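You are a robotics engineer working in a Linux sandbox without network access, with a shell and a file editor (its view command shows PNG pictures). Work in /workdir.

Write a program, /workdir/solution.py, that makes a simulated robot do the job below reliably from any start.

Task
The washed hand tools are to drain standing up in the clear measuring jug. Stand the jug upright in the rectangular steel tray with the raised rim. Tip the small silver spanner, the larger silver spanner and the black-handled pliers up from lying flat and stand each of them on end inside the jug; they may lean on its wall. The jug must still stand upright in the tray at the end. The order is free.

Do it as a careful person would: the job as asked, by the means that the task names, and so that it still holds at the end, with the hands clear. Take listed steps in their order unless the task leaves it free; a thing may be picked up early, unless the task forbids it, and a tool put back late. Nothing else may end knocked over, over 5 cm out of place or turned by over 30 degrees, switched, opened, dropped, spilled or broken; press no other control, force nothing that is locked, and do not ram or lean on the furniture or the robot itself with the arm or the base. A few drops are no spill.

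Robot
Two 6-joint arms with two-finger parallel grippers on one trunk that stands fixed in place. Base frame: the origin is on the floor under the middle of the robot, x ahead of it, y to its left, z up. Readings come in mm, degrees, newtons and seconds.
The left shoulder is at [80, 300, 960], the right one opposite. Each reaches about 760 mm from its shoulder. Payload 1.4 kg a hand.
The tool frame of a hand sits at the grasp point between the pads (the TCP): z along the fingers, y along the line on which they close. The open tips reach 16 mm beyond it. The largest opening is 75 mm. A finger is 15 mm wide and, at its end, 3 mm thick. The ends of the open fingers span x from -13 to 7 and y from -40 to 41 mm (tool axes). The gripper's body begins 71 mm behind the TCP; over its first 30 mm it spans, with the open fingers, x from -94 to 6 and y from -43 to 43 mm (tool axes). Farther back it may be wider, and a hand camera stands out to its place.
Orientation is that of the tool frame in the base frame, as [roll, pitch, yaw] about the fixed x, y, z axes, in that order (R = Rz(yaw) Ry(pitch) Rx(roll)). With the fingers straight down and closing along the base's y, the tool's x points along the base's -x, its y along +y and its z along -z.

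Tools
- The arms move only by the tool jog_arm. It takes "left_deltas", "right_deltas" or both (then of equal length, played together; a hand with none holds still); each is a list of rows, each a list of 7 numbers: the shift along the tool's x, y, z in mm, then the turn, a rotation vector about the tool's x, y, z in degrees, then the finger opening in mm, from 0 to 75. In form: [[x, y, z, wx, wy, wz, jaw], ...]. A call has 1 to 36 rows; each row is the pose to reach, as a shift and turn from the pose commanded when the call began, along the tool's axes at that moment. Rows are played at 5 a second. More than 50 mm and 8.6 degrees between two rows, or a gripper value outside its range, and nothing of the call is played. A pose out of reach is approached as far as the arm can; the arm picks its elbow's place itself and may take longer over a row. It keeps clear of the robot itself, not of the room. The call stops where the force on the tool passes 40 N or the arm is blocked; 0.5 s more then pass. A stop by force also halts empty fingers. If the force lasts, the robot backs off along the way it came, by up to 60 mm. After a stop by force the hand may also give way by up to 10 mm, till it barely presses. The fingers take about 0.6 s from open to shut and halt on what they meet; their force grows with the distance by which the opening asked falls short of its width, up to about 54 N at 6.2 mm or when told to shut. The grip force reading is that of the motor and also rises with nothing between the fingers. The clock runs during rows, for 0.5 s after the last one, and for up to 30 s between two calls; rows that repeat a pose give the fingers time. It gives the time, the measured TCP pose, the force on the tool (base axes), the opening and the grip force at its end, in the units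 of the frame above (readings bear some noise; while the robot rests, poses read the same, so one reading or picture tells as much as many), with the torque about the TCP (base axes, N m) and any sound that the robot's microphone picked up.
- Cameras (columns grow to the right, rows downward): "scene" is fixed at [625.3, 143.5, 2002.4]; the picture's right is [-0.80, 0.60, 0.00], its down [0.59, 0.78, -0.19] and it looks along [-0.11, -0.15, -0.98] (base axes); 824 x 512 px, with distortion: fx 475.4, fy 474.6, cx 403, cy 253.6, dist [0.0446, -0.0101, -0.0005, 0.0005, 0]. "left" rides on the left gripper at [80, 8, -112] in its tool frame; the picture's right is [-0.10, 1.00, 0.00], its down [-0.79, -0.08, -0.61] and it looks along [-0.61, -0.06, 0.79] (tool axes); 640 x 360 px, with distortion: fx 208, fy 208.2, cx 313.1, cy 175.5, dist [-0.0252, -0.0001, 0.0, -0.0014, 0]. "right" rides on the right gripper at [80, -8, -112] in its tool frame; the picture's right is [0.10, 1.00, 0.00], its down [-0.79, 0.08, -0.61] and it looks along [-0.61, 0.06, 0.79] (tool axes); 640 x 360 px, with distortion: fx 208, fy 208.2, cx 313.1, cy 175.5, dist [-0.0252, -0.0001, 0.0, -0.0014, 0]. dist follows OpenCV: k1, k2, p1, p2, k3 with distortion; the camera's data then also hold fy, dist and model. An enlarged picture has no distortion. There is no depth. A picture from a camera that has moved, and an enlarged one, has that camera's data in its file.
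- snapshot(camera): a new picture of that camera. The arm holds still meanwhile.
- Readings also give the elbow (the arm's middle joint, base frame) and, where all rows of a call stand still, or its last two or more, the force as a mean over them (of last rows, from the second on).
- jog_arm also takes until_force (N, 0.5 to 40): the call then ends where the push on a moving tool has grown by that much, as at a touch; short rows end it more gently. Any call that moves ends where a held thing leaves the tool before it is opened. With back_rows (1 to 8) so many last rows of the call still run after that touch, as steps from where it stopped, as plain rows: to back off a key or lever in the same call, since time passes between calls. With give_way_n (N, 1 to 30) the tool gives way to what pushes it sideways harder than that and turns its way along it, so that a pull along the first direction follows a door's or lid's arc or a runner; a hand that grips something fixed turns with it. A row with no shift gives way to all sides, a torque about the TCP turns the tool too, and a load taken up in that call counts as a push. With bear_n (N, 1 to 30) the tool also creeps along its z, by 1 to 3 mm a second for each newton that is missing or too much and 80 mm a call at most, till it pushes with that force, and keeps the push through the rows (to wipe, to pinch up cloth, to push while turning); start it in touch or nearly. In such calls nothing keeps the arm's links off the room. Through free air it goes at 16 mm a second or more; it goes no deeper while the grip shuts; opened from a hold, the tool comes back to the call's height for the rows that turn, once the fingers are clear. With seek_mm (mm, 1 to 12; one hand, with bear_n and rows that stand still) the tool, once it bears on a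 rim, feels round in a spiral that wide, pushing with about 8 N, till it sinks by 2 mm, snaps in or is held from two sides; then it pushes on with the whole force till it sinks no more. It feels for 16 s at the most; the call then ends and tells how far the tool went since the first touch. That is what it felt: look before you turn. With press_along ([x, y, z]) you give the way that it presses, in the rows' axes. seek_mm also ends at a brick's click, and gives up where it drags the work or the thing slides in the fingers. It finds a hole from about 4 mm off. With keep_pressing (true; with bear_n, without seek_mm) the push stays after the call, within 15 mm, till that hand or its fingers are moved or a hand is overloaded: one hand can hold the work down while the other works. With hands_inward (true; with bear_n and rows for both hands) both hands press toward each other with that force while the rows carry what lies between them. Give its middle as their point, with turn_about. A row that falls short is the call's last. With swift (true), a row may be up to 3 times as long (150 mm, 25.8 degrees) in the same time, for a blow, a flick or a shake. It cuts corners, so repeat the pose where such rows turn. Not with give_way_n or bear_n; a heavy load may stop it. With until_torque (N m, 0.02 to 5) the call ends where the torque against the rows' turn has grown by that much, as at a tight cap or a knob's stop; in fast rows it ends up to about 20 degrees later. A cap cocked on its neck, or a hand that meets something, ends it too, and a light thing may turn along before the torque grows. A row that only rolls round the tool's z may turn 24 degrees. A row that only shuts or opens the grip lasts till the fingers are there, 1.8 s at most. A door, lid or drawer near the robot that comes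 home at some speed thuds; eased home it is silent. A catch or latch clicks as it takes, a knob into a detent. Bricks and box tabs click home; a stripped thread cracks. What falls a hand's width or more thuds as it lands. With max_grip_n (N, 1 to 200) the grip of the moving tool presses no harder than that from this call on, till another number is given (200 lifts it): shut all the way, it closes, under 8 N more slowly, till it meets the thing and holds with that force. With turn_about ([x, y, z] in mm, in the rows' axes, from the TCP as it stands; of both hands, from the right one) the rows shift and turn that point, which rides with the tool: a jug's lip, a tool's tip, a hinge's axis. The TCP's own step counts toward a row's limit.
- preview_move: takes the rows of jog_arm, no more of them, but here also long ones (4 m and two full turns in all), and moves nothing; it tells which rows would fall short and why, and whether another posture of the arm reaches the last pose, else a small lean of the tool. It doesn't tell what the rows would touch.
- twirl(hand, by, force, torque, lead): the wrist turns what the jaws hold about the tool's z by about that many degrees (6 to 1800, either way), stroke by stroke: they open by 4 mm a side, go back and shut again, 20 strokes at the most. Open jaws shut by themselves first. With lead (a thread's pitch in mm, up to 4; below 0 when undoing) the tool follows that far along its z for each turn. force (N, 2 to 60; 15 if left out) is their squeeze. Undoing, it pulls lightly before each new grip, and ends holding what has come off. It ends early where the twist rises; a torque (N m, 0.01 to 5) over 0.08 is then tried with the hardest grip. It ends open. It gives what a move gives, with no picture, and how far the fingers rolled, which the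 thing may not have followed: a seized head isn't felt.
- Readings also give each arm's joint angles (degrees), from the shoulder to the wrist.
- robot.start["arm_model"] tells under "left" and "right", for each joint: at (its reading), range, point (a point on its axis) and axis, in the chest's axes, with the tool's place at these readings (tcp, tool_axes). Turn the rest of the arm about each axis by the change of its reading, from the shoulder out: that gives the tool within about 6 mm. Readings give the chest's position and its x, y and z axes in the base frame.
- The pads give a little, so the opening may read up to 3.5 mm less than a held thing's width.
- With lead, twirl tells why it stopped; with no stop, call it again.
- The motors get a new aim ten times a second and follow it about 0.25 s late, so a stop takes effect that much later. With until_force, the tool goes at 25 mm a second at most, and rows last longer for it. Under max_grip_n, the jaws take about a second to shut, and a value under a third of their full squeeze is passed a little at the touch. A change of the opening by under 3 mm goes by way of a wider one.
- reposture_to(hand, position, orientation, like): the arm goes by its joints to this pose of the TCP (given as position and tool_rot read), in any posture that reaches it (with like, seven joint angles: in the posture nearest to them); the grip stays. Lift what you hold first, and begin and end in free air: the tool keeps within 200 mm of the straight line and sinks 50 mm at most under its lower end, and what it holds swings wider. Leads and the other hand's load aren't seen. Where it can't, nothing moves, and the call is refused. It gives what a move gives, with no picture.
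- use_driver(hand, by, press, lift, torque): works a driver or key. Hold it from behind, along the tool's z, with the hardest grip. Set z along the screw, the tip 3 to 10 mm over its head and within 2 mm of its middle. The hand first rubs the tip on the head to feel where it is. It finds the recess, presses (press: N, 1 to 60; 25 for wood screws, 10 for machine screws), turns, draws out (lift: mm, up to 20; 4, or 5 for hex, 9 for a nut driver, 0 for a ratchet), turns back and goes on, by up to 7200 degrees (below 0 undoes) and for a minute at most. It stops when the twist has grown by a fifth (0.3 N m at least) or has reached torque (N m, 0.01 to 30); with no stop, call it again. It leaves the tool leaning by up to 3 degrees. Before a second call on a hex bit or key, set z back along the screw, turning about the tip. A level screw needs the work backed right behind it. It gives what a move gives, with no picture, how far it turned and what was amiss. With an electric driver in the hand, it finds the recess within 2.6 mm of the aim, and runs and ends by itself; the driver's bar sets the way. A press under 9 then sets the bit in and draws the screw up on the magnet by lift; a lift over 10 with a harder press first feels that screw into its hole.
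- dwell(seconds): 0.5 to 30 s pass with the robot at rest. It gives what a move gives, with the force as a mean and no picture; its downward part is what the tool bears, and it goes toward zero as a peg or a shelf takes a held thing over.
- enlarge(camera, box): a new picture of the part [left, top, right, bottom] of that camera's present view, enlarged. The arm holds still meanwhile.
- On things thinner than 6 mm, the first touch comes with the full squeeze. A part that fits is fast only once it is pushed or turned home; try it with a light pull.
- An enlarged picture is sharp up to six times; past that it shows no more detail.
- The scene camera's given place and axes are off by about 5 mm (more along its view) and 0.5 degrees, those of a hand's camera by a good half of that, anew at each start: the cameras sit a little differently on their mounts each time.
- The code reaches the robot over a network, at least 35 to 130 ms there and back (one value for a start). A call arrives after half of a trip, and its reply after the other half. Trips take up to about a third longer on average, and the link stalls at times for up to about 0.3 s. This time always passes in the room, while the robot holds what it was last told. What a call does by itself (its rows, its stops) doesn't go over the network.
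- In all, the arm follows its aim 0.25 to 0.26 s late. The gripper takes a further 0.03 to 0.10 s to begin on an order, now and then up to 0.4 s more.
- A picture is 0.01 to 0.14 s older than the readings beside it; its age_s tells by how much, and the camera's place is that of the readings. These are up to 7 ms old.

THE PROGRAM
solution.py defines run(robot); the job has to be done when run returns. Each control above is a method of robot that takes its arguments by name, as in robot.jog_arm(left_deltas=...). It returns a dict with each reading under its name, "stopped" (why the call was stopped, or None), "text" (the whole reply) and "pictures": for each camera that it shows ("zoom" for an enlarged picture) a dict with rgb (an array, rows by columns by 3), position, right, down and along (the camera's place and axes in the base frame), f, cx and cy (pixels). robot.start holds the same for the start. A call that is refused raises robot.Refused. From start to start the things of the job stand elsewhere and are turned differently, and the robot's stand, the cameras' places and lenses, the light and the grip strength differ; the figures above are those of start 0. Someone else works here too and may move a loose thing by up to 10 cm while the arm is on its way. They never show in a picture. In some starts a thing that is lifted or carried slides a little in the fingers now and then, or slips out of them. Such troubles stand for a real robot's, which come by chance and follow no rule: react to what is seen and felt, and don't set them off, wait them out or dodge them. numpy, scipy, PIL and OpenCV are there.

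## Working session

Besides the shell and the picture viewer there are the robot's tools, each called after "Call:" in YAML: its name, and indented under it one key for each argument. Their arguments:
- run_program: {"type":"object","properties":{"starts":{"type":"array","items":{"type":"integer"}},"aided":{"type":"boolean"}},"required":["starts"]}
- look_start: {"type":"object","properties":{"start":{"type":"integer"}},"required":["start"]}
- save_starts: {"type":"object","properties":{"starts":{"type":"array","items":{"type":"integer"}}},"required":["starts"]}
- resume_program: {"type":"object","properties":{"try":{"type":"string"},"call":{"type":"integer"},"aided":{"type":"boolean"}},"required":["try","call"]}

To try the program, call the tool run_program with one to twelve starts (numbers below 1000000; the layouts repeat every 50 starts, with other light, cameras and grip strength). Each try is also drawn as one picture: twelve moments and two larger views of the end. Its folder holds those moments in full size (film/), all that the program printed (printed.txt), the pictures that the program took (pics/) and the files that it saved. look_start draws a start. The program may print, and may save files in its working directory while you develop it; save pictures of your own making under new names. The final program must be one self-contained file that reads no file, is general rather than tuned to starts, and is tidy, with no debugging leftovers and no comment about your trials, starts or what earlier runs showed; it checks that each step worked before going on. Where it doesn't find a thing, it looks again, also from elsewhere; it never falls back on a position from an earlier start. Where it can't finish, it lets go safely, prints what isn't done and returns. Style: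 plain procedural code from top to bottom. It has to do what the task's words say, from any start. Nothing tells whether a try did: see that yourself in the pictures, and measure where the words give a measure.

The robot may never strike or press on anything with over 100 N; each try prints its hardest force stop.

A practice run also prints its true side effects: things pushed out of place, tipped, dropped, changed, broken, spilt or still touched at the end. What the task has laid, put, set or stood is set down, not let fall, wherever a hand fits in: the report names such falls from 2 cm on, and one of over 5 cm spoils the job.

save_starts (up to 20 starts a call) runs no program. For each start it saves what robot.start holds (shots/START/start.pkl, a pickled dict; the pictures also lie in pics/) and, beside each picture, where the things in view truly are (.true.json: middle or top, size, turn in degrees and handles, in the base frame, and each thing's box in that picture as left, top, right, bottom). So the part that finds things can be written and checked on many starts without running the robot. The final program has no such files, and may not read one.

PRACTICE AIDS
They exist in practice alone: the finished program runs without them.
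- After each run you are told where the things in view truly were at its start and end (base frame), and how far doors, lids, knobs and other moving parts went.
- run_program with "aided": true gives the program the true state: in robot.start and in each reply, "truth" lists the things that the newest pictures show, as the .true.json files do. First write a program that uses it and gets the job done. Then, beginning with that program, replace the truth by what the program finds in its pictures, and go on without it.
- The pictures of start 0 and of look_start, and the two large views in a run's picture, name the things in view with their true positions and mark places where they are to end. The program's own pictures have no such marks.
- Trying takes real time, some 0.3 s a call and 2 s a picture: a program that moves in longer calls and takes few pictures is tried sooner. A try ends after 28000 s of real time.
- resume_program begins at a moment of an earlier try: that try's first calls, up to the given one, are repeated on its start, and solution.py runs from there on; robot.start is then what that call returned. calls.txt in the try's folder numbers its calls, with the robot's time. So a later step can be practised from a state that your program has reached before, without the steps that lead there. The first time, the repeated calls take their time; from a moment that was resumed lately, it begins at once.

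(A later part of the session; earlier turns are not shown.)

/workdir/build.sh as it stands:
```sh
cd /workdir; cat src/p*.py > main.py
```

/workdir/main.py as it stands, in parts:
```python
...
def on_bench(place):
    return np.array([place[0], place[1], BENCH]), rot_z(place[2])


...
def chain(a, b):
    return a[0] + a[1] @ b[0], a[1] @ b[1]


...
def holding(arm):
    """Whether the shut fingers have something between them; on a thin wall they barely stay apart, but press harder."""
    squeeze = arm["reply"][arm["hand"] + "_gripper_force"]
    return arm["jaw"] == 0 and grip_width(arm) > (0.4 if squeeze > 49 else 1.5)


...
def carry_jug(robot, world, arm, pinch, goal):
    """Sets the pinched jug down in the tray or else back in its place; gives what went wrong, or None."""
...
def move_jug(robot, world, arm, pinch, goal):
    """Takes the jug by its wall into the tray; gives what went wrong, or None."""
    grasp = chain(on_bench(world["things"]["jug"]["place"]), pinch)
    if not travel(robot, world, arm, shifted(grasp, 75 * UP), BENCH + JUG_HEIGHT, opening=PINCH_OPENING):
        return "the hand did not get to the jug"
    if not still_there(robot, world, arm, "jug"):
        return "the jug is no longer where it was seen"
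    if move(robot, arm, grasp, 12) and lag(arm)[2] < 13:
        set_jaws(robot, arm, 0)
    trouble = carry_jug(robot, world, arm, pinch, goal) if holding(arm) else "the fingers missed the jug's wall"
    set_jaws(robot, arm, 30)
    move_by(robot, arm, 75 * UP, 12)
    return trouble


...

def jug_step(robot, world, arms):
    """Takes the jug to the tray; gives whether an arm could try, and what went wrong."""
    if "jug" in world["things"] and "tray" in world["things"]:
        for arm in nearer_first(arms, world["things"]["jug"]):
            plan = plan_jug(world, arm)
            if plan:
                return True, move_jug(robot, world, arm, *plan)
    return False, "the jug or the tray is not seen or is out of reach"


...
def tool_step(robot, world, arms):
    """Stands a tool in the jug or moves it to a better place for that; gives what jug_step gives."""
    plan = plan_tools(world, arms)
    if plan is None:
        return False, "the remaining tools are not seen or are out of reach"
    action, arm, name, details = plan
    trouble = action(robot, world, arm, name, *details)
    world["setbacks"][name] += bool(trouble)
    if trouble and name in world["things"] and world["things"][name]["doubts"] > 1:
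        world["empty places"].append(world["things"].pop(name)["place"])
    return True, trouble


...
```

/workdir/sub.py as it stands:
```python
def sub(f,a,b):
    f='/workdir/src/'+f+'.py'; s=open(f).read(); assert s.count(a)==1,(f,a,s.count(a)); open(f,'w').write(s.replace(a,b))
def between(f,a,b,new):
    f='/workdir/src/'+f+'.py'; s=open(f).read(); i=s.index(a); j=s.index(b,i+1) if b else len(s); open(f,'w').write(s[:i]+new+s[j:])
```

```bash
cd /workdir; cat src/p8.py src/p4.py
```

```text
# ---------------------------------------------------------------- handling the tools

LEAST_SLIDE = {"small spanner": 9, "large spanner": 9, "pliers": 13}


def hover_over(robot, world, arm, name, pose, opening):
    """Hovers over a pose at a tool and looks; gives the pose as the hand's camera corrects it, or None."""
    thing = world["things"][name]
    if not travel(robot, world, arm, shifted(pose, HOVER * UP), opening=opening):
        return None
    fit, seen = seen_from_hand(robot, arm, name, thing, pose)
    if fit > 0.42:
        return seen
    return pose if doubted_before(thing) else None


def touch_bench(robot, arm, pose):
    """Brings the fingertips down onto the bench at this pose and presses lightly."""
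    if not move(robot, arm, shifted(pose, 16 * UP), 8):
        return False
    move_by(robot, arm, -lag(arm) * [1, 1, 0])
    return lower_to_touch(robot, arm, pose[0][2] - 22, 11, pose[0][2] + 7)


def pick_up(robot, world, arm, name, grip):
    """Takes a tool off the bench, and notes the bench's height as felt; gives what went wrong, or None."""
    planned = chain(on_bench(world["things"][name]["place"]), grip["pose"])
    pose = hover_over(robot, world, arm, name, planned, OPENING)
    if pose is None:
        return f"the {name} did not show under the hand"
    if touch_bench(robot, arm, pose):
        for opening in (26, 18) if grip["roll"] else ():
            move(robot, arm, shifted(aimed_pose(arm), -abs(grip["roll"]) / 10 * UP), opening=opening)
        set_jaws(robot, arm, 0)
    if not holding(arm):
        world["failed grips"][name].append(grip)
        move(robot, arm, shifted(pose, HOVER * UP), 10, OPENING)
        return f"the fingers missed the {name}"
    world["things"][name]["doubts"] = 0
    arm["shift"] = arm["shift"] + (planned[0][2] - hand_pose(arm)[0][2]) * UP
    move_by(robot, arm, 55 * UP, 8)
    return None if holding(arm) else f"the {name} slipped out of the fingers"


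def load_of(world, name, grip):
    return name, apply(inverse(grip["pose"]), tool_points(name, world["things"][name]))


def lay_down(robot, world, arm, name, grip, place, held=None):
    """Lays the tool, taken with the grip and now held so, on the bench; gives what went wrong, or None."""
    pose, load = chain(on_bench(place), grip["pose"]), load_of(world, name, held or grip)
    droop = max(BENCH - apply(pose, load[1])[:, 2].min(), 0)
    arrived = travel(robot, world, arm, shifted(pose, (40 + droop) * UP), load=load)
    arrived = arrived and holding(arm) and touch_bench(robot, arm, pose)
    if not holding(arm):
        return f"the {name} slipped out of the fingers"
    if not arrived:
        return f"the {name} did not get to the new place"
    world["things"][name]["place"] = place
    move_by(robot, arm, 6 * UP)
    set_jaws(robot, arm, 30)
    move(robot, arm, shifted(pose, HOVER * UP), 10)
    return None


def relay(robot, world, arm, name, grip, place):
    """Lays a tool in another place; gives what went wrong, or None."""
    return pick_up(robot, world, arm, name, grip) or lay_down(robot, world, arm, name, grip, place)


def rake(robot, world, arm, name, start, shift, opening, end):
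    """Draws a tool toward the robot; gives what went wrong, or None."""
    thing = world["things"][name]
    start = hover_over(robot, world, arm, name, start, opening)
    if start is None:
        return f"the {name} did not show under the hand"
    if touch_bench(robot, arm, start) and move_by(robot, arm, (lag(arm)[2] - 8) * UP) and move_by(robot, arm, shift, 8):
        move_by(robot, arm, -lag(arm) * [1, 1, 0], 8)
    move_by(robot, arm, HOVER * UP + lag(arm) - 8 * unit(shift), 10)
    park(robot, world, arm)
    picture = zoom_on(robot, world, name, thing["place"])
    if refine(picture, name, thing["place"], thing["flipped"])[0] > 0.8 * thing["fit"]:
        return f"the {name} did not follow the fingers"
    thing["place"] = end
    return None


def lower_into_jug(robot, arm, path):
    """Lowers the held tool along a path till it touches; gives how far above the path's end it stopped."""
    if all(follow(robot, arm, [pose], 8) and lag(arm)[2] < 13 for pose in path[1:-1]):
        move(robot, arm, shifted(path[-1], 10 * UP - lag(arm) * [1, 1, 0]), 6)
        lower_to_touch(robot, arm, path[-1][0][2] - 30, 7)
    return hand_pose(arm)[0][2] - path[-1][0][2]


def start_watching(robot, world, arm, name, grip):
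    """Places the free hand to watch the jug from the side; gives that arm, its picture and the heading, or None."""
    watcher = next(other for other in world["arms"].values() if other is not arm)
    plan = plan_standing(world, arm, name, grip)
    if plan is None:
        return None
    heading = azimuth(chain(plan[0][0], grip["pose"])[1][:, 2])
    pose = side_viewpoint(world, watcher, heading, chain(on_bench(world["things"][name]["place"]), grip["pose"])[0])
    if pose is None or not travel(robot, world, watcher, pose, BENCH + 80, opening=75):
        park(robot, world, watcher)
        return None
    robot.dwell(seconds=0.5)
    return {"arm": watcher, "empty": placed_picture(robot, watcher), "heading": heading}


def foot_in_hand(grip):
    return apply(inverse(grip["pose"]), grip["foot"])


def watched_grip(robot, world, arm, name, grip, held, watch):
    """The grip as the watching hand sees it, where the tool has turned in the fingers; else the one held so far."""
    if watch is None:
        return held
    picture = placed_picture(robot, watch["arm"])
    fit, seen = hanging_grip(watch["empty"], picture, arm, name, world["things"][name], grip)
    slid = np.linalg.norm(foot_in_hand(seen) - foot_in_hand(held)) if fit > 0.18 else 0
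    return seen if slid > 21 or (slid > LEAST_SLIDE[name] and plan_standing(world, arm, name, seen)) else held


def stand_in_jug(robot, world, arm, name, grip, watch):
    """Stands the held tool on the jug's floor and lets go, or else lays it back; gives what went wrong, or None."""
    thing, held, snags, trouble = world["things"][name], grip, [], f"the {name} found no room in the jug"
    for _ in range(7):
        plan = (plan_standing(world, arm, name, held, snags, 0, watch)
                or plan_standing(world, arm, name, held, snags, 4, watch))
        if not plan:
            break
        poses, at_rest = plan
        path = [chain(pose, held["pose"]) for pose in poses]
        thing["pose"] = chain(inverse(on_bench(world["things"]["jug"]["place"])), at_rest)
        if watch and abs(wrap(azimuth(path[0][1][:, 2]) - watch["heading"])) > 40:
            park(robot, world, watch["arm"])
            watch = None
        if not travel(robot, world, arm, path[0], load=load_of(world, name, held)) or not holding(arm):
            break
        if not still_there(robot, world, arm, "jug"):
            trouble = "the jug is no longer where it was seen"
            break
        planned, held = held, watched_grip(robot, world, arm, name, grip, held, watch)
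        if held is not planned:
            continue
        short = lower_into_jug(robot, arm, path)
        if not holding(arm):
            break
        if short < 16 + 7 * len(snags):
            set_jaws(robot, arm, grip_width(arm) + 14)
            move_by(robot, arm, (lag(arm)[2] + 5) * UP)
            move_by(robot, arm, -28 * aimed_pose(arm)[1][:, 2], 6)
            move_by(robot, arm, 80 * UP, 12)
            return None
        snags.append(poses[-1])
        follow(robot, arm, [pose for pose in path[::-1] if pose[0][2] > hand_pose(arm)[0][2]] or path[:1], 10)
        held = watched_grip(robot, world, arm, name, grip, held, watch)
    if not holding(arm):
        return f"the {name} slipped out of the fingers"
    return lay_down(robot, world, arm, name, grip, thing["place"], held) or trouble


def put_in_jug(robot, world, arm, name, grip):
    """Takes a tool from the bench to the jug and sees that it is there; gives what went wrong, or None."""
    thing, jug = world["things"][name], world["things"]["jug"]["place"]
    before = zoom(robot, world, on_bench(jug)[0], 760)
    watch = start_watching(robot, world, arm, name, grip)
    trouble = pick_up(robot, world, arm, name, grip)
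    if trouble:
        return trouble
    trouble = stand_in_jug(robot, world, arm, name, grip, watch)
    clear_hands(robot, world)
    after = zoom(robot, world, on_bench(jug)[0], 760)
    if trouble:
        world["failed grips"][name].append(grip)
        survey(robot, world)
    elif fallen := newly_lying(robot, world, name, before, after):
        world["things"][name] = fallen
        return f"the {name} fell beside the jug"
    if not trouble or name not in world["things"]:
        if change_in_jug(before, after, jug) < 100:
            return trouble or f"the {name} did not show in the jug"
        world["things"].pop(name, None)
        world["standing"][name] = thing
    return trouble


# ---------------------------------------------------------------- room to move

def box_distance(points, low, high):
    beyond = np.maximum(np.array(low) - points, points - np.array(high))
    return np.linalg.norm(np.maximum(beyond, 0), axis=1) + np.minimum(beyond.max(1), 0)


def jug_distance(points, place):
    """Distances from the jug's wall, handle and spout."""
    p = apply(inverse(on_bench(place)), points) - TRAY_FLOOR * UP
    radius = np.interp(p[:, 2], [0, JUG_HEIGHT], [JUG_BASE, JUG_RIM])
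    wall = np.hypot(np.hypot(p[:, 0], p[:, 1]) - radius, np.maximum(p[:, 2] - JUG_HEIGHT, 0))
    handle, spout = box_distance(p, (60, -11, 28), (101, 11, 138)), box_distance(p, (-72, -14, 125), (-60, 14, 145))
    return np.minimum.reduce([wall, handle, spout])


def tray_distance(points, place):
    """Distances from the tray's rim."""
    p = apply(inverse(on_bench(place)), points)
    aside = box_distance(p[:, :2], 2 - TRAY_HALF, TRAY_HALF - 2)
    return np.hypot(aside, np.maximum(p[:, 2] - TRAY_HEIGHT, 0)) - 3


def tool_points(name, thing):
    return shape_of(name, thing["flipped"])[0][::3]


def tool_distance(points, name, thing, pose):
    return cKDTree(tool_points(name, thing)).query(apply(inverse(pose), points), distance_upper_bound=80)[0].min() - 3


def clearance(world, points, names):
    """The least distance between these points and the named things."""
    things, least = world["things"], 999.0
    for name in names:
        if name in TOOLS and name in things:
            least = min(least, tool_distance(points, name, things[name], on_bench(things[name]["place"])))
        elif name in world["standing"] and "jug" in things:
            thing = world["standing"][name]
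            pose = chain(on_bench(things["jug"]["place"]), thing["pose"])
            least = min(least, tool_distance(points, name, thing, pose))
        elif name in things:
            least = min(least, (jug_distance if name == "jug" else tray_distance)(points, things[name]["place"]).min())
    return least


def wrist_room(world, arm, pose):
    """The least distance between the jug, with its tools, and the wrist's motor, which juts out square to the hand."""
    wrist = apply(pose, -TCP)
    out = unit(np.cross(pose[1][:, 2], np.cross(UP, wrist - arm_base(arm["hand"]))))
    return clearance(world, wrist + np.outer((0, 20, 40, 62, 85), out), ["jug", *world["standing"]]) - 31


def all_but(*names):
    return [name for name in OUTLINES if name not in names]


def open_space(world, points, floor, names):
    """The least distance from the things, from a level and from the back and the ends of the bench."""
    back = box_distance(points, (world["edge"] + 420, -2000, 0), (2000, 2000, BENCH + 300))
    ends = box_distance(np.abs(points), (world["edge"], 720, 0), (2000, 2000, BENCH + 100))
    return min(clearance(world, points, names), points[:, 2].min() - floor, back.min(), ends.min())


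# ---------------------------------------------------------------- moving an arm

def eased(start, path):
    """The same path with shorter steps at its ends, so that the soft joints swing less."""
    speeds = np.minimum(1, np.minimum(np.arange(1, len(path) + 5), np.arange(len(path) + 4, 0, -1)) / 5)
    along = np.cumsum(speeds) / speeds.sum() * len(path)
    return np.stack([np.interp(along, np.arange(len(path) + 1), joint) for joint in np.vstack([start, path]).T], 1)


def play(robot, arm, path, opening=None):
    """Moves the arm through these joint angles; False where it was stopped on the way or fell short."""
    hand = arm["hand"]
    arm["jaw"] = arm["jaw"] if opening is None else float(opening)
    while len(path):
        back = inverse(forward(hand, arm["aim"]))
        turned = [np.linalg.norm(turn_vector(back[1] @ forward(hand, q)[1])) > 130 for q in path[:32]]
        count = (turned + [True]).index(True)
        part, path = eased(arm["aim"], path[:count]) if count > 1 else path[:1], path[count:]
        steps = [chain(back, forward(hand, q)) for q in part]
        rows = [[*map(float, p), *map(float, turn_vector(R)), arm["jaw"]] for p, R in steps]
        arm["reply"], arm["aim"] = robot.jog_arm(**{hand + "_deltas": rows}), part[-1]
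        if arm["reply"]["stopped"] or "out of reach" in arm["reply"]["text"]:
            arm["aim"] = read_joints(arm)
            return False
    return True


def joint_steps(hand, start, goal, step=35):
    """Joint angles from the start to the goal, so close that the hand makes short, even steps."""
    poses = [forward(hand, q) for q in np.linspace(start, goal, 9)]
    need = max(max(np.linalg.norm(a[0] - b[0]) / step, np.linalg.norm(turn_vector(a[1].T @ b[1])) / 6)
               for a, b in zip(poses, poses[1:]))
    return list(np.linspace(start, goal, int(8 * need) + 2)[1:])


def steps_through(arm, waypoints, step=35):
    waypoints = [arm["aim"], *waypoints]
    legs = [(a, b) for a, b in zip(waypoints, waypoints[1:]) if np.abs(a - b).max() > 0.01]
    return [q for a, b in legs for q in joint_steps(arm["hand"], a, b, step)] or [waypoints[-1]]


def within_reach(arm, pose, most=60):
    """The pose itself or, where the arm needs it, the pose with the fingers leaning outward."""
    axis = unit(np.cross(pose[0] - arm_base(arm["hand"]), UP))
    for lean in range(most):
        leaning = pose[0], turn(axis * lean) @ pose[1]
        if slack(arm, leaning) > 0.5:
            return leaning
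    return None


def aimed_pose(arm):
    return true_pose(arm, arm["aim"])


def poses_between(start, goal, count):
    twist = turn_vector(goal[1] @ start[1].T)
    return [(start[0] + t * (goal[0] - start[0]), turn(t * twist) @ start[1]) for t in np.arange(1, count + 1) / count]


def follow(robot, arm, poses, step=20, opening=None):
    """Moves the hand through these poses; False where one is out of reach or the move was stopped."""
    poses = [within_reach(arm, pose) for pose in poses]
    if any(pose is None for pose in poses):
        return False
    return play(robot, arm, steps_through(arm, [joints_for(arm, pose) for pose in poses], step), opening)


def move(robot, arm, pose, step=20, opening=None):
    """Moves the hand to a pose along a straight line."""
    start = aimed_pose(arm)
    count = int(np.linalg.norm(pose[0] - start[0]) / step) + 1
    return follow(robot, arm, poses_between(start, pose, count), step + 1, opening)


def move_by(robot, arm, shift, step=20):
    return move(robot, arm, shifted(aimed_pose(arm), shift), step)


def grip_width(arm):
    return arm["reply"][arm["hand"] + "_grip_width"]


def holding(arm):
    """Whether the shut fingers have something between them; on a thin wall they barely stay apart, but press harder."""
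    squeeze = arm["reply"][arm["hand"] + "_gripper_force"]
    return arm["jaw"] == 0 and grip_width(arm) > (0.4 if squeeze > 49 else 1.5)


def set_jaws(robot, arm, opening):
    play(robot, arm, [arm["aim"]], opening)


def lag(arm):
    """Where the hand is, counted from where it was told to be."""
    return hand_pose(arm)[0] - aimed_pose(arm)[0]


def lower_to_touch(robot, arm, lowest, press, highest=np.inf):
    """Goes down in short steps till the hand stays so far above its command; False where it felt nothing.

    Above the highest place for a touch, only a firm stop counts: the joints' friction feels like a light one.
    """
    heights = [hand_pose(arm)[0][2]]
    while heights[-1] > lowest and lag(arm)[2] < press + 12 and move_by(robot, arm, -4 * UP):
        heights.append(hand_pose(arm)[0][2])
        if len(heights) > 2 and heights[-3] - heights[-1] < 3 and lag(arm)[2] > press and heights[-1] < highest:
            return True
    return lag(arm)[2] >= press + 12


def let_go(robot, arm):
    """Sets down whatever the hand still holds, right where it is, and lifts the hand off it."""
    if holding(arm):
        lower_to_touch(robot, arm, BENCH, 6)
        set_jaws(robot, arm, 40)
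        move_by(robot, arm, 65 * UP, 12)


def route(world, arm, goal, floor, load):
    """Waypoints to the goal on which the hand and its load stay clear, raised no more than needed."""
    points = np.vstack([hand_points(arm["jaw"]), *([load[1]] if load else [])])
    names = all_but(load[0]) if load else all_but()

    def room_at(pose):
        return min(open_space(world, apply(pose, points), floor, names), wrist_room(world, arm, pose))

    ends = [true_pose(arm, q) for q in (arm["aim"], goal)]
    end_room = [room_at(pose) for pose in ends]

    def shortfall(q):
        pose = true_pose(arm, q)
        near_ends = [room - 6 + 0.25 * np.linalg.norm(pose[0] - end[0]) for room, end in zip(end_room, ends)]
        return min(45 if load else 30, *near_ends) - room_at(pose)

    raises, raising = (0, 6, 12, 20, 30, 42, 60, 80), np.array([0, 0.6, 0.7, 0, 0, 0])
    best = np.inf, None
    for first, last in sorted(((a, b) for a in raises for b in raises), key=sum):
        waypoints = [np.maximum(q - up * raising, JOINT_LOW + 1) for q, up in ((arm["aim"], first), (goal, last))]
        worst = max(shortfall(q) for q in steps_through(arm, waypoints + [goal]))
        best = min(best, (worst, waypoints + [goal]), key=lambda b: b[0])
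        if worst <= 0:
            break
    return best[1]


def travel(robot, world, arm, pose, floor=BENCH, load=None, opening=None):
    """Takes the hand to a pose round the things; a load is (name, its points in the tool frame)."""
    pose = within_reach(arm, pose)
    if pose is None:
        return False
    waypoints = route(world, arm, joints_for(arm, pose), floor, load)
    return play(robot, arm, steps_through(arm, waypoints, 25 if load else 40), opening)


def settle_parked(robot, arm):
    """Sets the arm's command to the parked pose outright, which clears any error left by a stop."""
    position, R = forward(arm["hand"], PARKED)
    angles = Rotation.from_matrix(R).as_euler("xyz", degrees=True)
    arm["reply"] = robot.reposture_to(hand=arm["hand"], position=position.tolist(), orientation=angles.tolist())
    arm["aim"] = PARKED


def park(robot, world, arm):
    """Takes the empty hand up and out of the scene camera's view of the bench."""
    if arm["aim"] is not PARKED:
        travel(robot, world, arm, true_pose(arm, PARKED), BENCH + JUG_HEIGHT)
        settle_parked(robot, arm)


def clear_hands(robot, world):
    for arm in world["arms"].values():
        let_go(robot, arm)
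    for arm in sorted(world["arms"].values(), key=lambda arm: arm["jaw"]):
        park(robot, world, arm)


def first_parking(robot, arms):
    rows = [[10 * i, 0, -30 * i, 0, 0, 0, 75] for i in range(1, 5)]
    for hand, arm in arms.items():
        if robot.start[hand + "_position"][2] < BENCH + 100:
            robot.jog_arm(**{hand + "_deltas": rows})
        settle_parked(robot, arm)
```

```bash
cd /workdir; cat src/p1.py src/p2.py; cat t_619.py t_drop.py; cat dev_solution.py
```

```text
"""Stand the measuring jug in the tray, then stand two spanners and the pliers in the jug.

Lengths are in mm and angles in degrees. A pose is a pair (position, rotation matrix) in the
base frame; the place of a thing on the bench is (x, y, yaw).
"""
import cv2
import numpy as np
from scipy.fft import fft2, ifft2, next_fast_len
from scipy.ndimage import map_coordinates
from scipy.optimize import minimize
from scipy.spatial import cKDTree
from scipy.spatial.transform import Rotation

BENCH = 900.0
UP = np.array([0.0, 0.0, 1.0])
SIDE = {"left": 1.0, "right": -1.0}


# ---------------------------------------------------------------- geometry

def unit(v):
    v = np.asarray(v, float)
    return v / (np.linalg.norm(v, axis=-1, keepdims=True) + 1e-12)


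def wrap(angle):
    return (angle + 180) % 360 - 180


def azimuth(v):
    return np.degrees(np.arctan2(v[1], v[0]))


def turn(vector):
    return Rotation.from_rotvec(vector, degrees=True).as_matrix()


def turn_vector(R):
    return Rotation.from_matrix(R).as_rotvec(degrees=True)


def rot_x(angle):
    c, s = np.cos(np.radians(angle)), np.sin(np.radians(angle))
    return np.array([[1, 0, 0], [0, c, -s], [0, s, c]])


def rot_y(angle):
    c, s = np.cos(np.radians(angle)), np.sin(np.radians(angle))
    return np.array([[c, 0, s], [0, 1, 0], [-s, 0, c]])


def rot_z(angle):
    c, s = np.cos(np.radians(angle)), np.sin(np.radians(angle))
    return np.array([[c, -s, 0], [s, c, 0], [0, 0, 1]])


def on_bench(place):
    return np.array([place[0], place[1], BENCH]), rot_z(place[2])


def apply(pose, points):
    return np.asarray(points, float) @ pose[1].T + pose[0]


def chain(a, b):
    return a[0] + a[1] @ b[0], a[1] @ b[1]


def inverse(pose):
    return -pose[1].T @ pose[0], pose[1].T


def shifted(pose, shift):
    return pose[0] + shift, pose[1]


# ---------------------------------------------------------------- shapes of the things

JUG_HEIGHT, JUG_RIM, JUG_BASE = 145.0, 59.0, 49.7
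JUG_FLOOR = 4.0
TRAY_HALF, TRAY_HEIGHT, TRAY_FLOOR = np.array([119.0, 89.0]), 18.0, 4.0


def arc(x, y, radius, z, start=0, end=360):
    a = np.radians(np.linspace(start, end, max(6, int(abs(end - start) / 6))))
    return np.c_[x + radius * np.cos(a), y + radius * np.sin(a), np.full(len(a), z)]


def polyline(points, z):
    return np.c_[np.array(points, float), np.full(len(points), z)]


def outline(curves, step=2.0):
    """Evenly spaced points, their tangents and their weights along (curve, weight) pairs."""
    points, tangents, weights = [], [], []
    for curve, weight in curves:
        run = np.r_[0, np.cumsum(np.linalg.norm(np.diff(curve, axis=0), axis=1))]
        count = max(1, round(run[-1] / step))
        at = (np.arange(count) + 0.5) * run[-1] / count
        behind, ahead = (np.stack([np.interp(at + d, run, c) for c in curve.T], 1) for d in (-0.3, 0.3))
        points.append((behind + ahead) / 2)
        tangents.append(unit(ahead - behind))
        weights.append(np.full(count, float(weight)))
    return np.vstack(points), np.vstack(tangents), np.concatenate(weights)


def spanner_outline(ring, ring_out, ring_in, head, head_out, gap, half_widths, z):
    xs = [ring + 0.85 * ring_out, ring + ring_out + 8, head - head_out - 20, head - head_out - 8,
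          head - 0.78 * head_out]
    mouth = np.degrees(np.arcsin(gap / head_out))
    curves = [(arc(ring, 0, ring_out, z + 1, 38, 322), 1), (arc(ring, 0, ring_in, z + 3), 1),
              (arc(head, 0, head_out, z, 15 + mouth, 140), 1), (arc(head, 0, head_out, z, 15 - mouth, -140), 1)]
    for s in (1, -1):
        jaw = polyline([[-1, s * gap], [0.85 * head_out, s * gap]], z + 1) @ rot_z(15).T + [head, 0, 0]
        curves += [(polyline(np.c_[xs, s * np.array(half_widths)], z), 0.5), (jaw, 1)]
    return outline(curves)


HANDLE_A = np.array([[-88, 38.7], [-70, 38.7], [-60, 38.1], [-50, 36.1], [-40, 32.8], [-20, 24.3],
                     [0, 15.2], [13.5, 8.9]])
HANDLE_B = np.array([[-92.5, -12.3], [-80, -15.1], [-70, -17.1], [-60, -18.1], [-50, -18.2], [-40, -17.7],
                     [-20, -15.2], [0, -11.6], [13, -9.2]])


def pliers_outline():
    curves = [(arc(38.2, 0, 8.4, 9), 1)]
    for middle in (HANDLE_A, HANDLE_B):
        across = 5 * unit(np.gradient(middle, axis=0)) @ [[0, 1], [-1, 0]]
        one, other = middle + across, middle - across
        curves += [(polyline(one, 6), 0.7), (polyline(other, 6), 0.7),
                   (polyline([one[0], other[0]], 6), 2), (polyline([one[-1], other[-1]], 7), 1)]
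    for edge in ([[14.4, 10.4], [30, 5]], [[12, 4.7], [22, 0.5]], [[12, -5.2], [30, 3.5]],
                 [[15, -10.9], [31, -5]], [[44, 7], [49.5, 8.4], [80, 4.7]], [[44, -7.4], [49.5, -7.9], [78, -4.5]],
                 [[80, 3.1], [87, 3.2]], [[78.5, -3], [86, -3.2]], [[55, 0], [78, 0]]):
        curves.append((polyline(edge, 7), 1))
    return outline(curves)


def tray_outline(eye=None):
    """The tray's rim; with the eye's place in its frame, also the foot of the walls that face the eye."""
    corners = [arc(*(signs * (TRAY_HALF - 12)), 12, TRAY_HEIGHT - 1, 90 * i, 90 * i + 90)
               for i, signs in enumerate(np.array([[1, 1], [-1, 1], [-1, -1], [1, -1]]))]
    points, tangents, weights = outline([(np.vstack(corners + [corners[0][:1]]), 1)], 5)
    inward = np.cross(UP, tangents)
    facing = ((eye - points) * inward).sum(1) > 0 if eye is not None else np.zeros(len(points), bool)
    foot = points + 6.5 * inward - 10.5 * UP
    return np.vstack([points, foot[facing]]), np.vstack([tangents, tangents[facing]]), np.r_[weights, weights[facing]]


def jug_outline(eye=None):
    """The jug's edges, its handle toward +x; with the eye's place in its frame, also its flanks."""
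    spout = [[-41.7, 41.7], [-56, 23.5], [-67, 9.5], [-71, 3], [-71, -3], [-67, -9.5], [-56, -23.5], [-41.7, -41.7]]
    curves = [(arc(0, 0, JUG_RIM, JUG_HEIGHT - 1, -135, 135), 1), (polyline(spout, JUG_HEIGHT - 1), 1.5),
              (arc(0, 0, JUG_BASE, 3), 0.7), (arc(0, 0, 45, JUG_FLOOR), 0.3)]
    curves += [(polyline([[62, y], [88, y]], 133), 2) for y in (11, -11)]
    if eye is not None:
        bar = np.array([94.0, 0, 0])
        section = np.array([6.5, 11, 0])
        across = section * unit(section * np.cross(UP, eye - bar))
        curves += [(bar + s * across + np.outer([35, 120], UP), 0.5) for s in (1, -1)]
        reach = JUG_BASE + (JUG_RIM - JUG_BASE) * eye[2] / JUG_HEIGHT
        if np.hypot(eye[0], eye[1]) > 1.1 * reach:
            spread = np.degrees(np.arccos(reach / np.hypot(eye[0], eye[1])))
            flank = np.array([[JUG_BASE, 0, 5], [JUG_RIM - 2, 0, 120]])
            curves += [(flank @ rot_z(azimuth(eye) + s * spread).T, 0.5) for s in (1, -1)]
    return outline(curves, 4)


OUTLINES = {
    "small spanner": spanner_outline(-62.3, 8.2, 5.7, 61, 11.5, 5.1, [5.2, 4.5, 5.4, 6.3, 7.4], 3.5),
    "large spanner": spanner_outline(-76.2, 10.8, 7.3, 75, 15, 6.6, [6.9, 6.1, 7.2, 8.3, 9.7], 4.5),
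    "pliers": pliers_outline(),
    "tray": tray_outline(),
    "jug": jug_outline(),
}
TOOLS = ("small spanner", "large spanner", "pliers")


def shape_of(name, flipped=False):
    """The outline of a thing; a flipped tool lies on its other face."""
    points, tangents, weights = OUTLINES[name]
    mirror = [1, -1 if flipped else 1, 1]
    return points * mirror, tangents * mirror, weights


# ---------------------------------------------------------------- pictures

def project(picture, points):
    """Pixel places of points; those behind the camera or far to its side land outside the picture."""
    d = np.asarray(points, float) - picture["position"]
    depth = np.maximum(d @ picture["along"], 1e-3)
    x, y = np.clip(d @ picture["right"] / depth, -2.4, 2.4), np.clip(d @ picture["down"] / depth, -2, 2)
    if "dist" in picture:
        k1, k2, p1, p2, k3 = picture["dist"]
        r = np.minimum(x * x + y * y, 4)
        gain = 1 + r * (k1 + r * (k2 + r * k3))
        x, y = x * gain + 2 * p1 * x * y + p2 * (r + 2 * x * x), y * gain + p1 * (r + 2 * y * y) + 2 * p2 * x * y
    return np.stack([picture["cx"] + picture["f"] * x, picture["cy"] + picture.get("fy", picture["f"]) * y], -1)


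def visible(picture, pixels, border=3):
    """Which of these pixels lie in the picture and are not hidden by the robot."""
    rows, columns = picture["rgb"].shape[:2]
    seen = ((pixels >= border) & (pixels < [columns - border, rows - border])).all(-1)
    if "hidden" in picture:
        seen[seen] = ~picture["hidden"][tuple(pixels[seen][:, ::-1].astype(int).T)]
    return seen


def log_grey(picture):
    return np.log(picture["rgb"].astype(np.float32).mean(2) + 12)


def edge_field(grey, valid=None, blur=1.0):
    """Edge directions as complex numbers of doubled angle, of length 1 at clear edges."""
    grey = cv2.GaussianBlur(grey, (0, 0), blur)
    slope = cv2.Sobel(grey, cv2.CV_32F, 1, 0) + 1j * cv2.Sobel(grey, cv2.CV_32F, 0, 1)
    valid = np.ones(grey.shape, bool) if valid is None else valid
    size = np.abs(slope).astype(np.float32)
    nearby = cv2.resize(cv2.medianBlur(size[::6, ::6].copy(), 5), size.shape[::-1])
    noise = 2.5 * np.minimum(nearby, np.median(size[valid])) + 0.008
    return (-slope ** 2 / (size ** 2 + noise ** 2) * valid).astype(np.complex64)


def smooth(field, sigma):
    return cv2.GaussianBlur(field.real.copy(), (0, 0), sigma) + 1j * cv2.GaussianBlur(field.imag.copy(), (0, 0), sigma)


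def edges(picture, spread):
    """The picture's edge field, spread over so many pixels."""
    cache = picture.setdefault("edges", {})
    if 0 not in cache:
        cache[0] = edge_field(log_grey(picture))
    if spread not in cache:
        cache[spread] = smooth(cache[0], spread)
    return cache[spread]


def match(picture, shape, pose, spread):
    """How well the picture's edges follow the shape at this pose: about 0 by chance, 1 at best."""
    points, tangents, weights = shape
    pixels = project(picture, apply(pose, points))
    step = project(picture, apply(pose, points + 0.3 * tangents)) - pixels
    seen = visible(picture, pixels)
    direction = np.exp(-2j * np.arctan2(step[seen, 1], step[seen, 0]))
    found = map_coordinates(edges(picture, spread), pixels[seen, ::-1].T, order=1)
    least_seen = picture.get("least seen", 0.6) * weights.sum()
    return float((found * direction).real @ weights[seen] / max(weights[seen].sum(), least_seen, 1e-9))


def best_fit(score, scales, spreads, draws=0, pull=0.002):
    """The parameters near zero, of about these sizes, that give the best score(parameters, spread)."""
    scales = np.array(scales, float)
    starts = np.vstack([np.zeros(len(scales)), np.random.default_rng(0).normal(size=(draws, len(scales)))])
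    ranked = sorted(starts, key=lambda s: pull * s @ s - score(s * scales, spreads[0]))
    results = []
    for x in ranked[:3]:
        for spread in spreads:
            simplex = x + np.vstack([np.zeros(len(x)), np.eye(len(x))]) * 0.4 * (spread + 0.5) / (spreads[0] + 0.5)
            result = minimize(lambda s: pull * s @ s - score(s * scales, spread), x, method="Nelder-Mead",
                              options={"initial_simplex": simplex, "xatol": 0.02, "fatol": 1e-3})
            x = result.x
        results.append((result.fun, x * scales))
    x = min(results, key=lambda r: r[0])[1]
    return x, score(x, spreads[-1])


# ---------------------------------------------------------------- finding things

AREA = np.array([[270.0, -680.0], [830.0, 680.0]])
CELL = 2


def plan_field(pictures, height):
    """The edge field of a level plane over the work area, rows along y and columns along x."""
    xs, ys = (np.arange(low, high) for low, high in AREA.T)
    grid = np.stack([*np.meshgrid(xs, ys), np.full((len(ys), len(xs)), height)], -1)
    total, cover = 0, 1e-6
    for picture in pictures:
        pixels = project(picture, grid).astype(np.float32)
        valid = visible(picture, pixels, 5)
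        if valid.any():
            grey = cv2.remap(log_grey(picture), pixels, None, cv2.INTER_LINEAR, borderMode=cv2.BORDER_REPLICATE)
            total, cover = total + edge_field(grey, valid), cover + valid
    field = smooth(total / cover + np.zeros(grid.shape[:2], np.complex64), 1.2)
    return field[::CELL, ::CELL]


def search(pictures, name, flipped=False, count=5, fields=None):
    """The places in the work area that look most like the thing, best first; a tool's crosswise edges count more."""
    points, tangents, weights = shape_of(name, flipped)
    weights = weights * (1 + 1.5 * tangents[:, 1] ** 2) if name in TOOLS else weights
    fields = {} if fields is None else fields
    layers = np.where(points[:, 2] > 100, JUG_HEIGHT - 3, np.where(points[:, 2] > 15, TRAY_HEIGHT, 4))
    columns, rows = ((AREA[1] - AREA[0]) / CELL).astype(int)
    size = next_fast_len(rows + 40), next_fast_len(columns + 40)
    for layer in set(layers) - set(fields):
        fields[layer] = fft2(plan_field(pictures, BENCH + layer).astype(np.complex64), size)
    best, best_yaw = np.full((rows, columns), -1.0), np.zeros((rows, columns))
    for yaw in np.arange(0, 180 if name == "tray" else 360, 6 if name == "jug" else 3):
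        cells = np.round(points @ rot_z(yaw).T / CELL).astype(int)
        directions = np.exp(2j * np.radians(azimuth(tangents.T) + yaw)) * weights / weights.sum()
        spectrum = 0
        for layer in set(layers):
            stamp, part = np.zeros(size, np.complex64), layers == layer
            np.add.at(stamp, (cells[part, 1], cells[part, 0]), directions[part])
            spectrum = spectrum + fields[layer] * fft2(stamp).conj()
        score = ifft2(spectrum).real[:rows, :columns]
        best_yaw[score > best] = yaw
        best = np.maximum(best, score)
    found = []
    for _ in range(count):
        row, column = np.unravel_index(best.argmax(), best.shape)
        found.append((best[row, column], np.r_[AREA[0] + CELL * np.array([column, row]), best_yaw[row, column]]))
        best[max(row - 5, 0):row + 6, max(column - 5, 0):column + 6] = -1
    return found


def in_glare(picture, pixels):
    """Whether many of these pixels lie in blown-out parts of the picture, where nothing of a clear thing shows."""
    glare = cv2.erode((picture["rgb"].min(2) >= 245).astype(np.uint8), np.ones((9, 9), np.uint8))
    return map_coordinates(glare, pixels[:, ::-1].T, order=0).mean() > 0.35


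def refine(picture, name, place, flipped=False, reach=(2.5, 2.5, 2.0), draws=0):
    """How well the thing fits the picture near this place, and where best; the jug or a tool may be off in scale."""
    shape, sight = shape_of(name, flipped), on_bench(place)[0] - picture["position"]
    if name == "jug":
        shape = jug_outline(apply(inverse(on_bench(place)), picture["position"]))
        if in_glare(picture, project(picture, apply(on_bench(place), shape[0]))):
            return 0.0, place

    def score(x, spread):
        return match(picture, shape, shifted(on_bench(place + x[:3]), x[3] * sight), spread)

    x, fit = best_fit(score, (*reach, 0 if name == "tray" else 0.009), (3, 1), draws)
    return fit, place + x[:3]


from t_jug import *
import json
from PIL import Image
def pic(f):
    d=json.load(open(f+'.json')); d={k:np.array(v) if isinstance(v,list) else v for k,v in d.items()}; d['rgb']=np.array(Image.open(f+'.png').convert('RGB')); return d
def world619():
    w=layout(19); T=w['things']; T['tray']['place']=np.array([587,-60,-31.]); T['jug']['place']=np.array([568,-55,-29.]); del T['small spanner'],T['pliers']
    T['large spanner']['place']=np.array([562,54,30.]); return w
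if __name__=='__main__':
    w=world619(); n='large spanner'; p=pic('runs/064_start619/pics/428_zoom')
    print(w['edge'],[refine(p,n,np.array([562,54,y]),f,(8,8,4),500) for y in (30,210) for f in (False,)])
    for yaw in (30,210):
      w['things'][n]['place'][2]=yaw
      for h in SIDE:
        a=new_arm(h); res=[]
        for g in grip_choices(n,False,False):
            pose=chain(on_bench(w['things'][n]['place']),g['pose']); pts=apply(pose,hand_points(OPENING))
            r=(min(slack(a,shifted(pose,z*UP))-1 for z in (-18,10)),clearance(w,pts,['tray'])-3,clearance(w,pts,['jug'])-15,wrist_room(w,a,pose)-12)
            res.append((min(r),np.round(r),g['pose'][0].round(),g['tilt']))
        for r in sorted(res,key=lambda r:-r[0])[:3]: print(yaw,h,*r[1:])
from t_stress import *
def dropped(k):
    rng=np.random.default_rng(1000+k); w,A,_=case(20+k%200,('pliers',))
    if w is None: return None
    T=w['things']; n=TOOLS[k%3]
    for m in TOOLS:
        if m!=n: del T[m]
    jug=T['jug']['place']
    for _ in range(2000):
        ang=rng.uniform(-0.3,3.4); p=np.r_[jug[:2]+rng.uniform(60,190)*np.array([np.cos(ang),np.sin(ang)]),rng.uniform(-180,180)]
        pts=apply(on_bench(p),shape_of(n,False)[0][::2])
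        if p[0]>w['edge']+20 and p[0]<jug[0]+70 and np.linalg.norm(pts[:,:2]-jug[:2],axis=1).min()>54 and pts[:,0].min()>w['edge']-25: break
    T[n].update(place=p,flipped=False)
    inside=(np.abs(apply(inverse(on_bench(T['tray']['place'])),pts)[:,:2])<TRAY_HALF).all(1).mean()
    return w,A,n,inside,np.linalg.norm(pts[:,:2]-jug[:2],axis=1).min()
if __name__=='__main__':
    bad=0;N=0
    for k in range(int(sys.argv[1]),int(sys.argv[2])):
        c=dropped(k)
        if c is None: continue
        w,A,n,inside,gap=c; t=time.time(); rel=w['things'][n]['place']-w['things']['jug']['place']*[1,1,0]
        ok,o=solve(w,A); N+=1; bad+=not ok
        if not ok or len(sys.argv)>3: print(k,n[:2],f'in{inside:.1f} gap{gap:.0f}',rel.round(),'jug',w['things']['jug']['place'][:2].round(),ok,*[x for x in o if isinstance(x,str)],f'{time.time()-t:.0f}s',flush=True)
    print('failed',bad,'of',N)
import sys
sys.path.insert(0,'/workdir')
import devwrap, main
devwrap.trace('refine','find_edge','calibrate','calibrate_hand','plan_jug','move_jug','lower_to_touch','survey','plan_pick','plan_relay','plan_passing','plan_rake','pick_up','lay_down','rake','stand_in_jug','touch_bench','seen_from_hand','still_there','change_in_jug','lower_into_jug','put_in_jug','look_around','carry_jug','best_find')
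import collect; collect.install()
def run(robot):
    main.run(devwrap.wrap(robot))
```

```bash
cd /workdir; cat > e1.py <<'EOF'
from sub import *
sub('p9','''            if plan:
                return True, move_jug(robot, world, arm, *plan)
''','''            if plan:
                return True, heed_doubts(world, "jug", move_jug(robot, world, arm, *plan))
''')
sub('p9','''def jug_step(robot, world, arms):''','''def heed_doubts(world, name, trouble):
    """Passes a trouble on, and forgets the thing's place where the hands have twice found nothing there."""
    if trouble and name in world["things"] and world["things"][name]["doubts"] > 1:
        world["empty places"].append(world["things"].pop(name)["place"])
    return trouble


def jug_step(robot, world, arms):''')
sub('p9','''    if trouble and name in world["things"] and world["things"][name]["doubts"] > 1:
        world["empty places"].append(world["things"].pop(name)["place"])
    return True, trouble
''','''    return True, heed_doubts(world, name, trouble)
''')
sub('p6','''    trouble = carry_jug(robot, world, arm, pinch, goal) if holding(arm) else "the fingers missed the jug's wall"
''','''    jug["doubts"] = 0 if holding(arm) else jug["doubts"] + 1
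    trouble = carry_jug(robot, world, arm, pinch, goal) if holding(arm) else "the fingers missed the jug's wall"
''')
sub('p6','''    grasp = chain(on_bench(world["things"]["jug"]["place"]), pinch)
''','''    jug = world["things"]["jug"]
    grasp = chain(on_bench(jug["place"]), pinch)
''')
EOF
python e1.py; sh build.sh; cat t_stress.py; cat t_jug.py | head -40; nproc
```

```text
from t_jug import *
def arms_for(rng,k):
    A={h:new_arm(h) for h in SIDE}
    if k>=20:
        for a in A.values(): a['offsets']=rng.normal(size=6)*[.5,.5,.5,2.5,2,2.5]; a['shift']=rng.normal(size=3)*[9,7,4]
    return A
def solve(w,A):
    o=[]
    for it in range(22):
        waiting=[n for n in TOOLS if n in w['things']]
        if not waiting: return True,o
        p=plan_tools(w,A)
        if p is None: return False,o+['FAIL',{n:w['things'][n]['place'].round().astype(int).tolist() for n in waiting},w['edge'],w['things']['jug']['place'].round().tolist()]
        act,a,n,r=p; h='R' if a['hand']=='right' else ''
        if act is put_in_jug:
            g=r[0]; P=plan_standing(w,a,n,g)[1]; w['standing'][n]=w['things'].pop(n); w['standing'][n]['pose']=chain(inverse(on_bench(w['things']['jug']['place'])),P); o.append(h+n[0]+(f"b{g['roll']}" if g['roll'] else '')+(f"x{g['pose'][0][0]:.0f}a{g['tilt']}C{g['cost']:.0f}" if n[0]=='s' else ''))
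        elif act is relay: o.append(f"{h}{n[0]}:lay({np.linalg.norm(r[1][:2]-w['things'][n]['place'][:2]):.0f})"); w['things'][n]['place']=r[1]
        else: o.append(f"{h}{n[0]}:rake{r[2]}({np.linalg.norm(r[3][:2]-w['things'][n]['place'][:2]):.0f})"); w['things'][n]['place']=r[3]
    return False,o
def case(k,movable=TOOLS+('tray','jug')):
    rng=np.random.default_rng(k); w=layout(k%20); A=arms_for(rng,k); T=w['things']; n=''
    if k%20==3: T['tray']['place']=np.array([636,-96,-74.])
    for m in TOOLS: T[m]['flipped']=bool(rng.integers(2)) and m!='pliers'
    if k>=20:
        n=movable[rng.integers(len(movable))]; p0=T[n]['place']
        for _ in range(500):
            ang=rng.uniform(0,6.283); p=p0+np.r_[rng.uniform(30,100)*np.array([np.cos(ang),np.sin(ang)]),rng.uniform(-70,70)]
            pts=apply(on_bench(p),shape_of(n,T[n]['flipped'])[0][::2])
            if pts[:,0].min()>w['edge']+8 and clearance(w,pts,all_but(n))>3 and pts[:,0].max()<w['edge']+(340 if n in TOOLS else 320): T[n]['place']=p; break
    for a in nearer_first(A,T['jug']):
        p=plan_jug(w,a)
        if p: T['jug']['place']=p[1]+np.r_[rng.normal(size=2)*5,0]; return w,A,n
    return None,A,(n,T['jug']['place'],T['tray']['place'])
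if __name__=='__main__':
    for k in range(int(sys.argv[1]),int(sys.argv[2])):
        t=time.time(); w,A,n=case(k)
        if w is None: print(k,'no jug plan',n); continue
        ok,o=solve(w,A)
        if k<20 or not ok or len(o)>7: print(k,n[:2],ok,*o,f'{time.time()-t:.0f}s',flush=True)
from t_find import *
import json
def layout(s):
    t=json.load(open(f'shots/{s}/pics/000_scene.true.json'))['things']; T={}; edge=None
    for x in t:
        n={'measuring jug':'jug','circlip pliers':'pliers','drying tray':'tray'}.get(x['name'])
        if x['name']=='spanner': n='small' if x['size'][0]<160 else 'large'
        if n and 'centre' in x: T[n]=x
        if x['name']=='spanners drawer': edge=x['handles'][0][0]+15
    w={'things':{N[k]:{'place':true_place(T,k),'flipped':False} for k in T},'edge':edge,'overhang':2,'standing':{},'failed grips':{n:[] for n in TOOLS},'setbacks':dict.fromkeys(TOOLS,0)}
    if 'tray' not in w['things']: w['things']['tray']={'place':np.array([620,-40,0.]),'flipped':False}
    if edge is None: w['edge']=w['things']['pliers']['place'][0]-250
    return w
if __name__=='__main__':
  print(apply(forward('left',PARKED),hand_points(75)).min(0),forward('left',PARKED)[0])
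  for s in range(20):
    w=layout(s); a=new_arm('right'); t=time.time(); p=plan_jug(w,a)
    if p is None: print(s,None); continue
    j=w['things']['jug']['place']; tray=on_bench(w['things']['tray']['place'])[0]
    print(s,int(w['edge']),len(pinches(w,a)),'ang',int(azimuth(p[0][0])),'tilt',int(np.degrees(np.arccos(-p[0][1][2,2]))),'twist',p[1][2]-j[2],'handle',int(wrap(p[1][2]-azimuth(tray-arm_base('left')))),joints_for(a,chain(on_bench(j),p[0])),joints_for(a,chain(on_bench(p[1]),p[0])),round(time.time()-t,1),[None if v is None else int(np.linalg.norm(v[0]-tray)) for v in [viewpoint(w,a,tray,r) for r in(-80,0,80)]])
2
```

```bash
cd /workdir; (timeout 500 python t_drop.py 0 30 > /tmp/d0.txt 2>&1 &) ; timeout 500 python t_drop.py 30 60 > /tmp/d1.txt 2>&1; sleep 20; cat /tmp/d0.txt /tmp/d1.txt
```

```text
1 la in0.8 gap63 [ -67.   18. -108.] jug [496.  74.] False FAIL 2s
2 pl in0.8 gap54 [ 70.  29. 123.] jug [538. -80.] False FAIL 1s
7 la in0.8 gap54 [ 17.  84. -51.] jug [516.  68.] False FAIL 1s
10 la in0.3 gap74 [  46.  125. -150.] jug [619.  25.] False FAIL 1s
13 la in0.9 gap64 [-62.  34.  62.] jug [504.  66.] False FAIL 2s
18 sm in0.5 gap60 [-38. 113. 134.] jug [493.  28.] False FAIL 2s
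21 sm in0.7 gap58 [ 33.  62. 177.] jug [497.  69.] False FAIL 1s
24 sm in0.5 gap88 [ 59.  73. -47.] jug [541.  -9.] False FAIL 1s
28 la in0.8 gap64 [ 33.  65. 139.] jug [570. -15.] False FAIL 1s
failed 9 of 30
30 sm in1.0 gap57 [ 53.  34. 113.] jug [605.  13.] False FAIL 1s
34 la in0.5 gap84 [ 41.  85. 139.] jug [471.  25.] False FAIL 2s
39 sm in0.5 gap65 [  5. 103.  43.] jug [563. -49.] False FAIL 2s
40 la in0.4 gap55 [ 20. 119.  51.] jug [532.  19.] False FAIL 2s
42 sm in0.6 gap56 [57. 92. 27.] jug [527. -75.] False FAIL 1s
45 sm in1.0 gap94 [-95.  30.  79.] jug [449.  -9.] False FAIL 2s
46 la in0.7 gap87 [ 14. 100. -28.] jug [463.  35.] False FAIL 1s
48 sm in1.0 gap66 [ 43.  58. 131.] jug [565. -18.] False FAIL 1s
51 sm in0.5 gap78 [ -71.   48. -110.] jug [473.  -3.] False FAIL 2s
54 sm in0.7 gap105 [ -83.   75. -123.] jug [477.  18.] False FAIL 2s
57 sm in0.1 gap85 [ 47. 114. -62.] jug [532. -65.] False FAIL 1s
58 la in0.2 gap78 [  61.   93. -179.] jug [501.  28.] False FAIL 1s
failed 12 of 30
```

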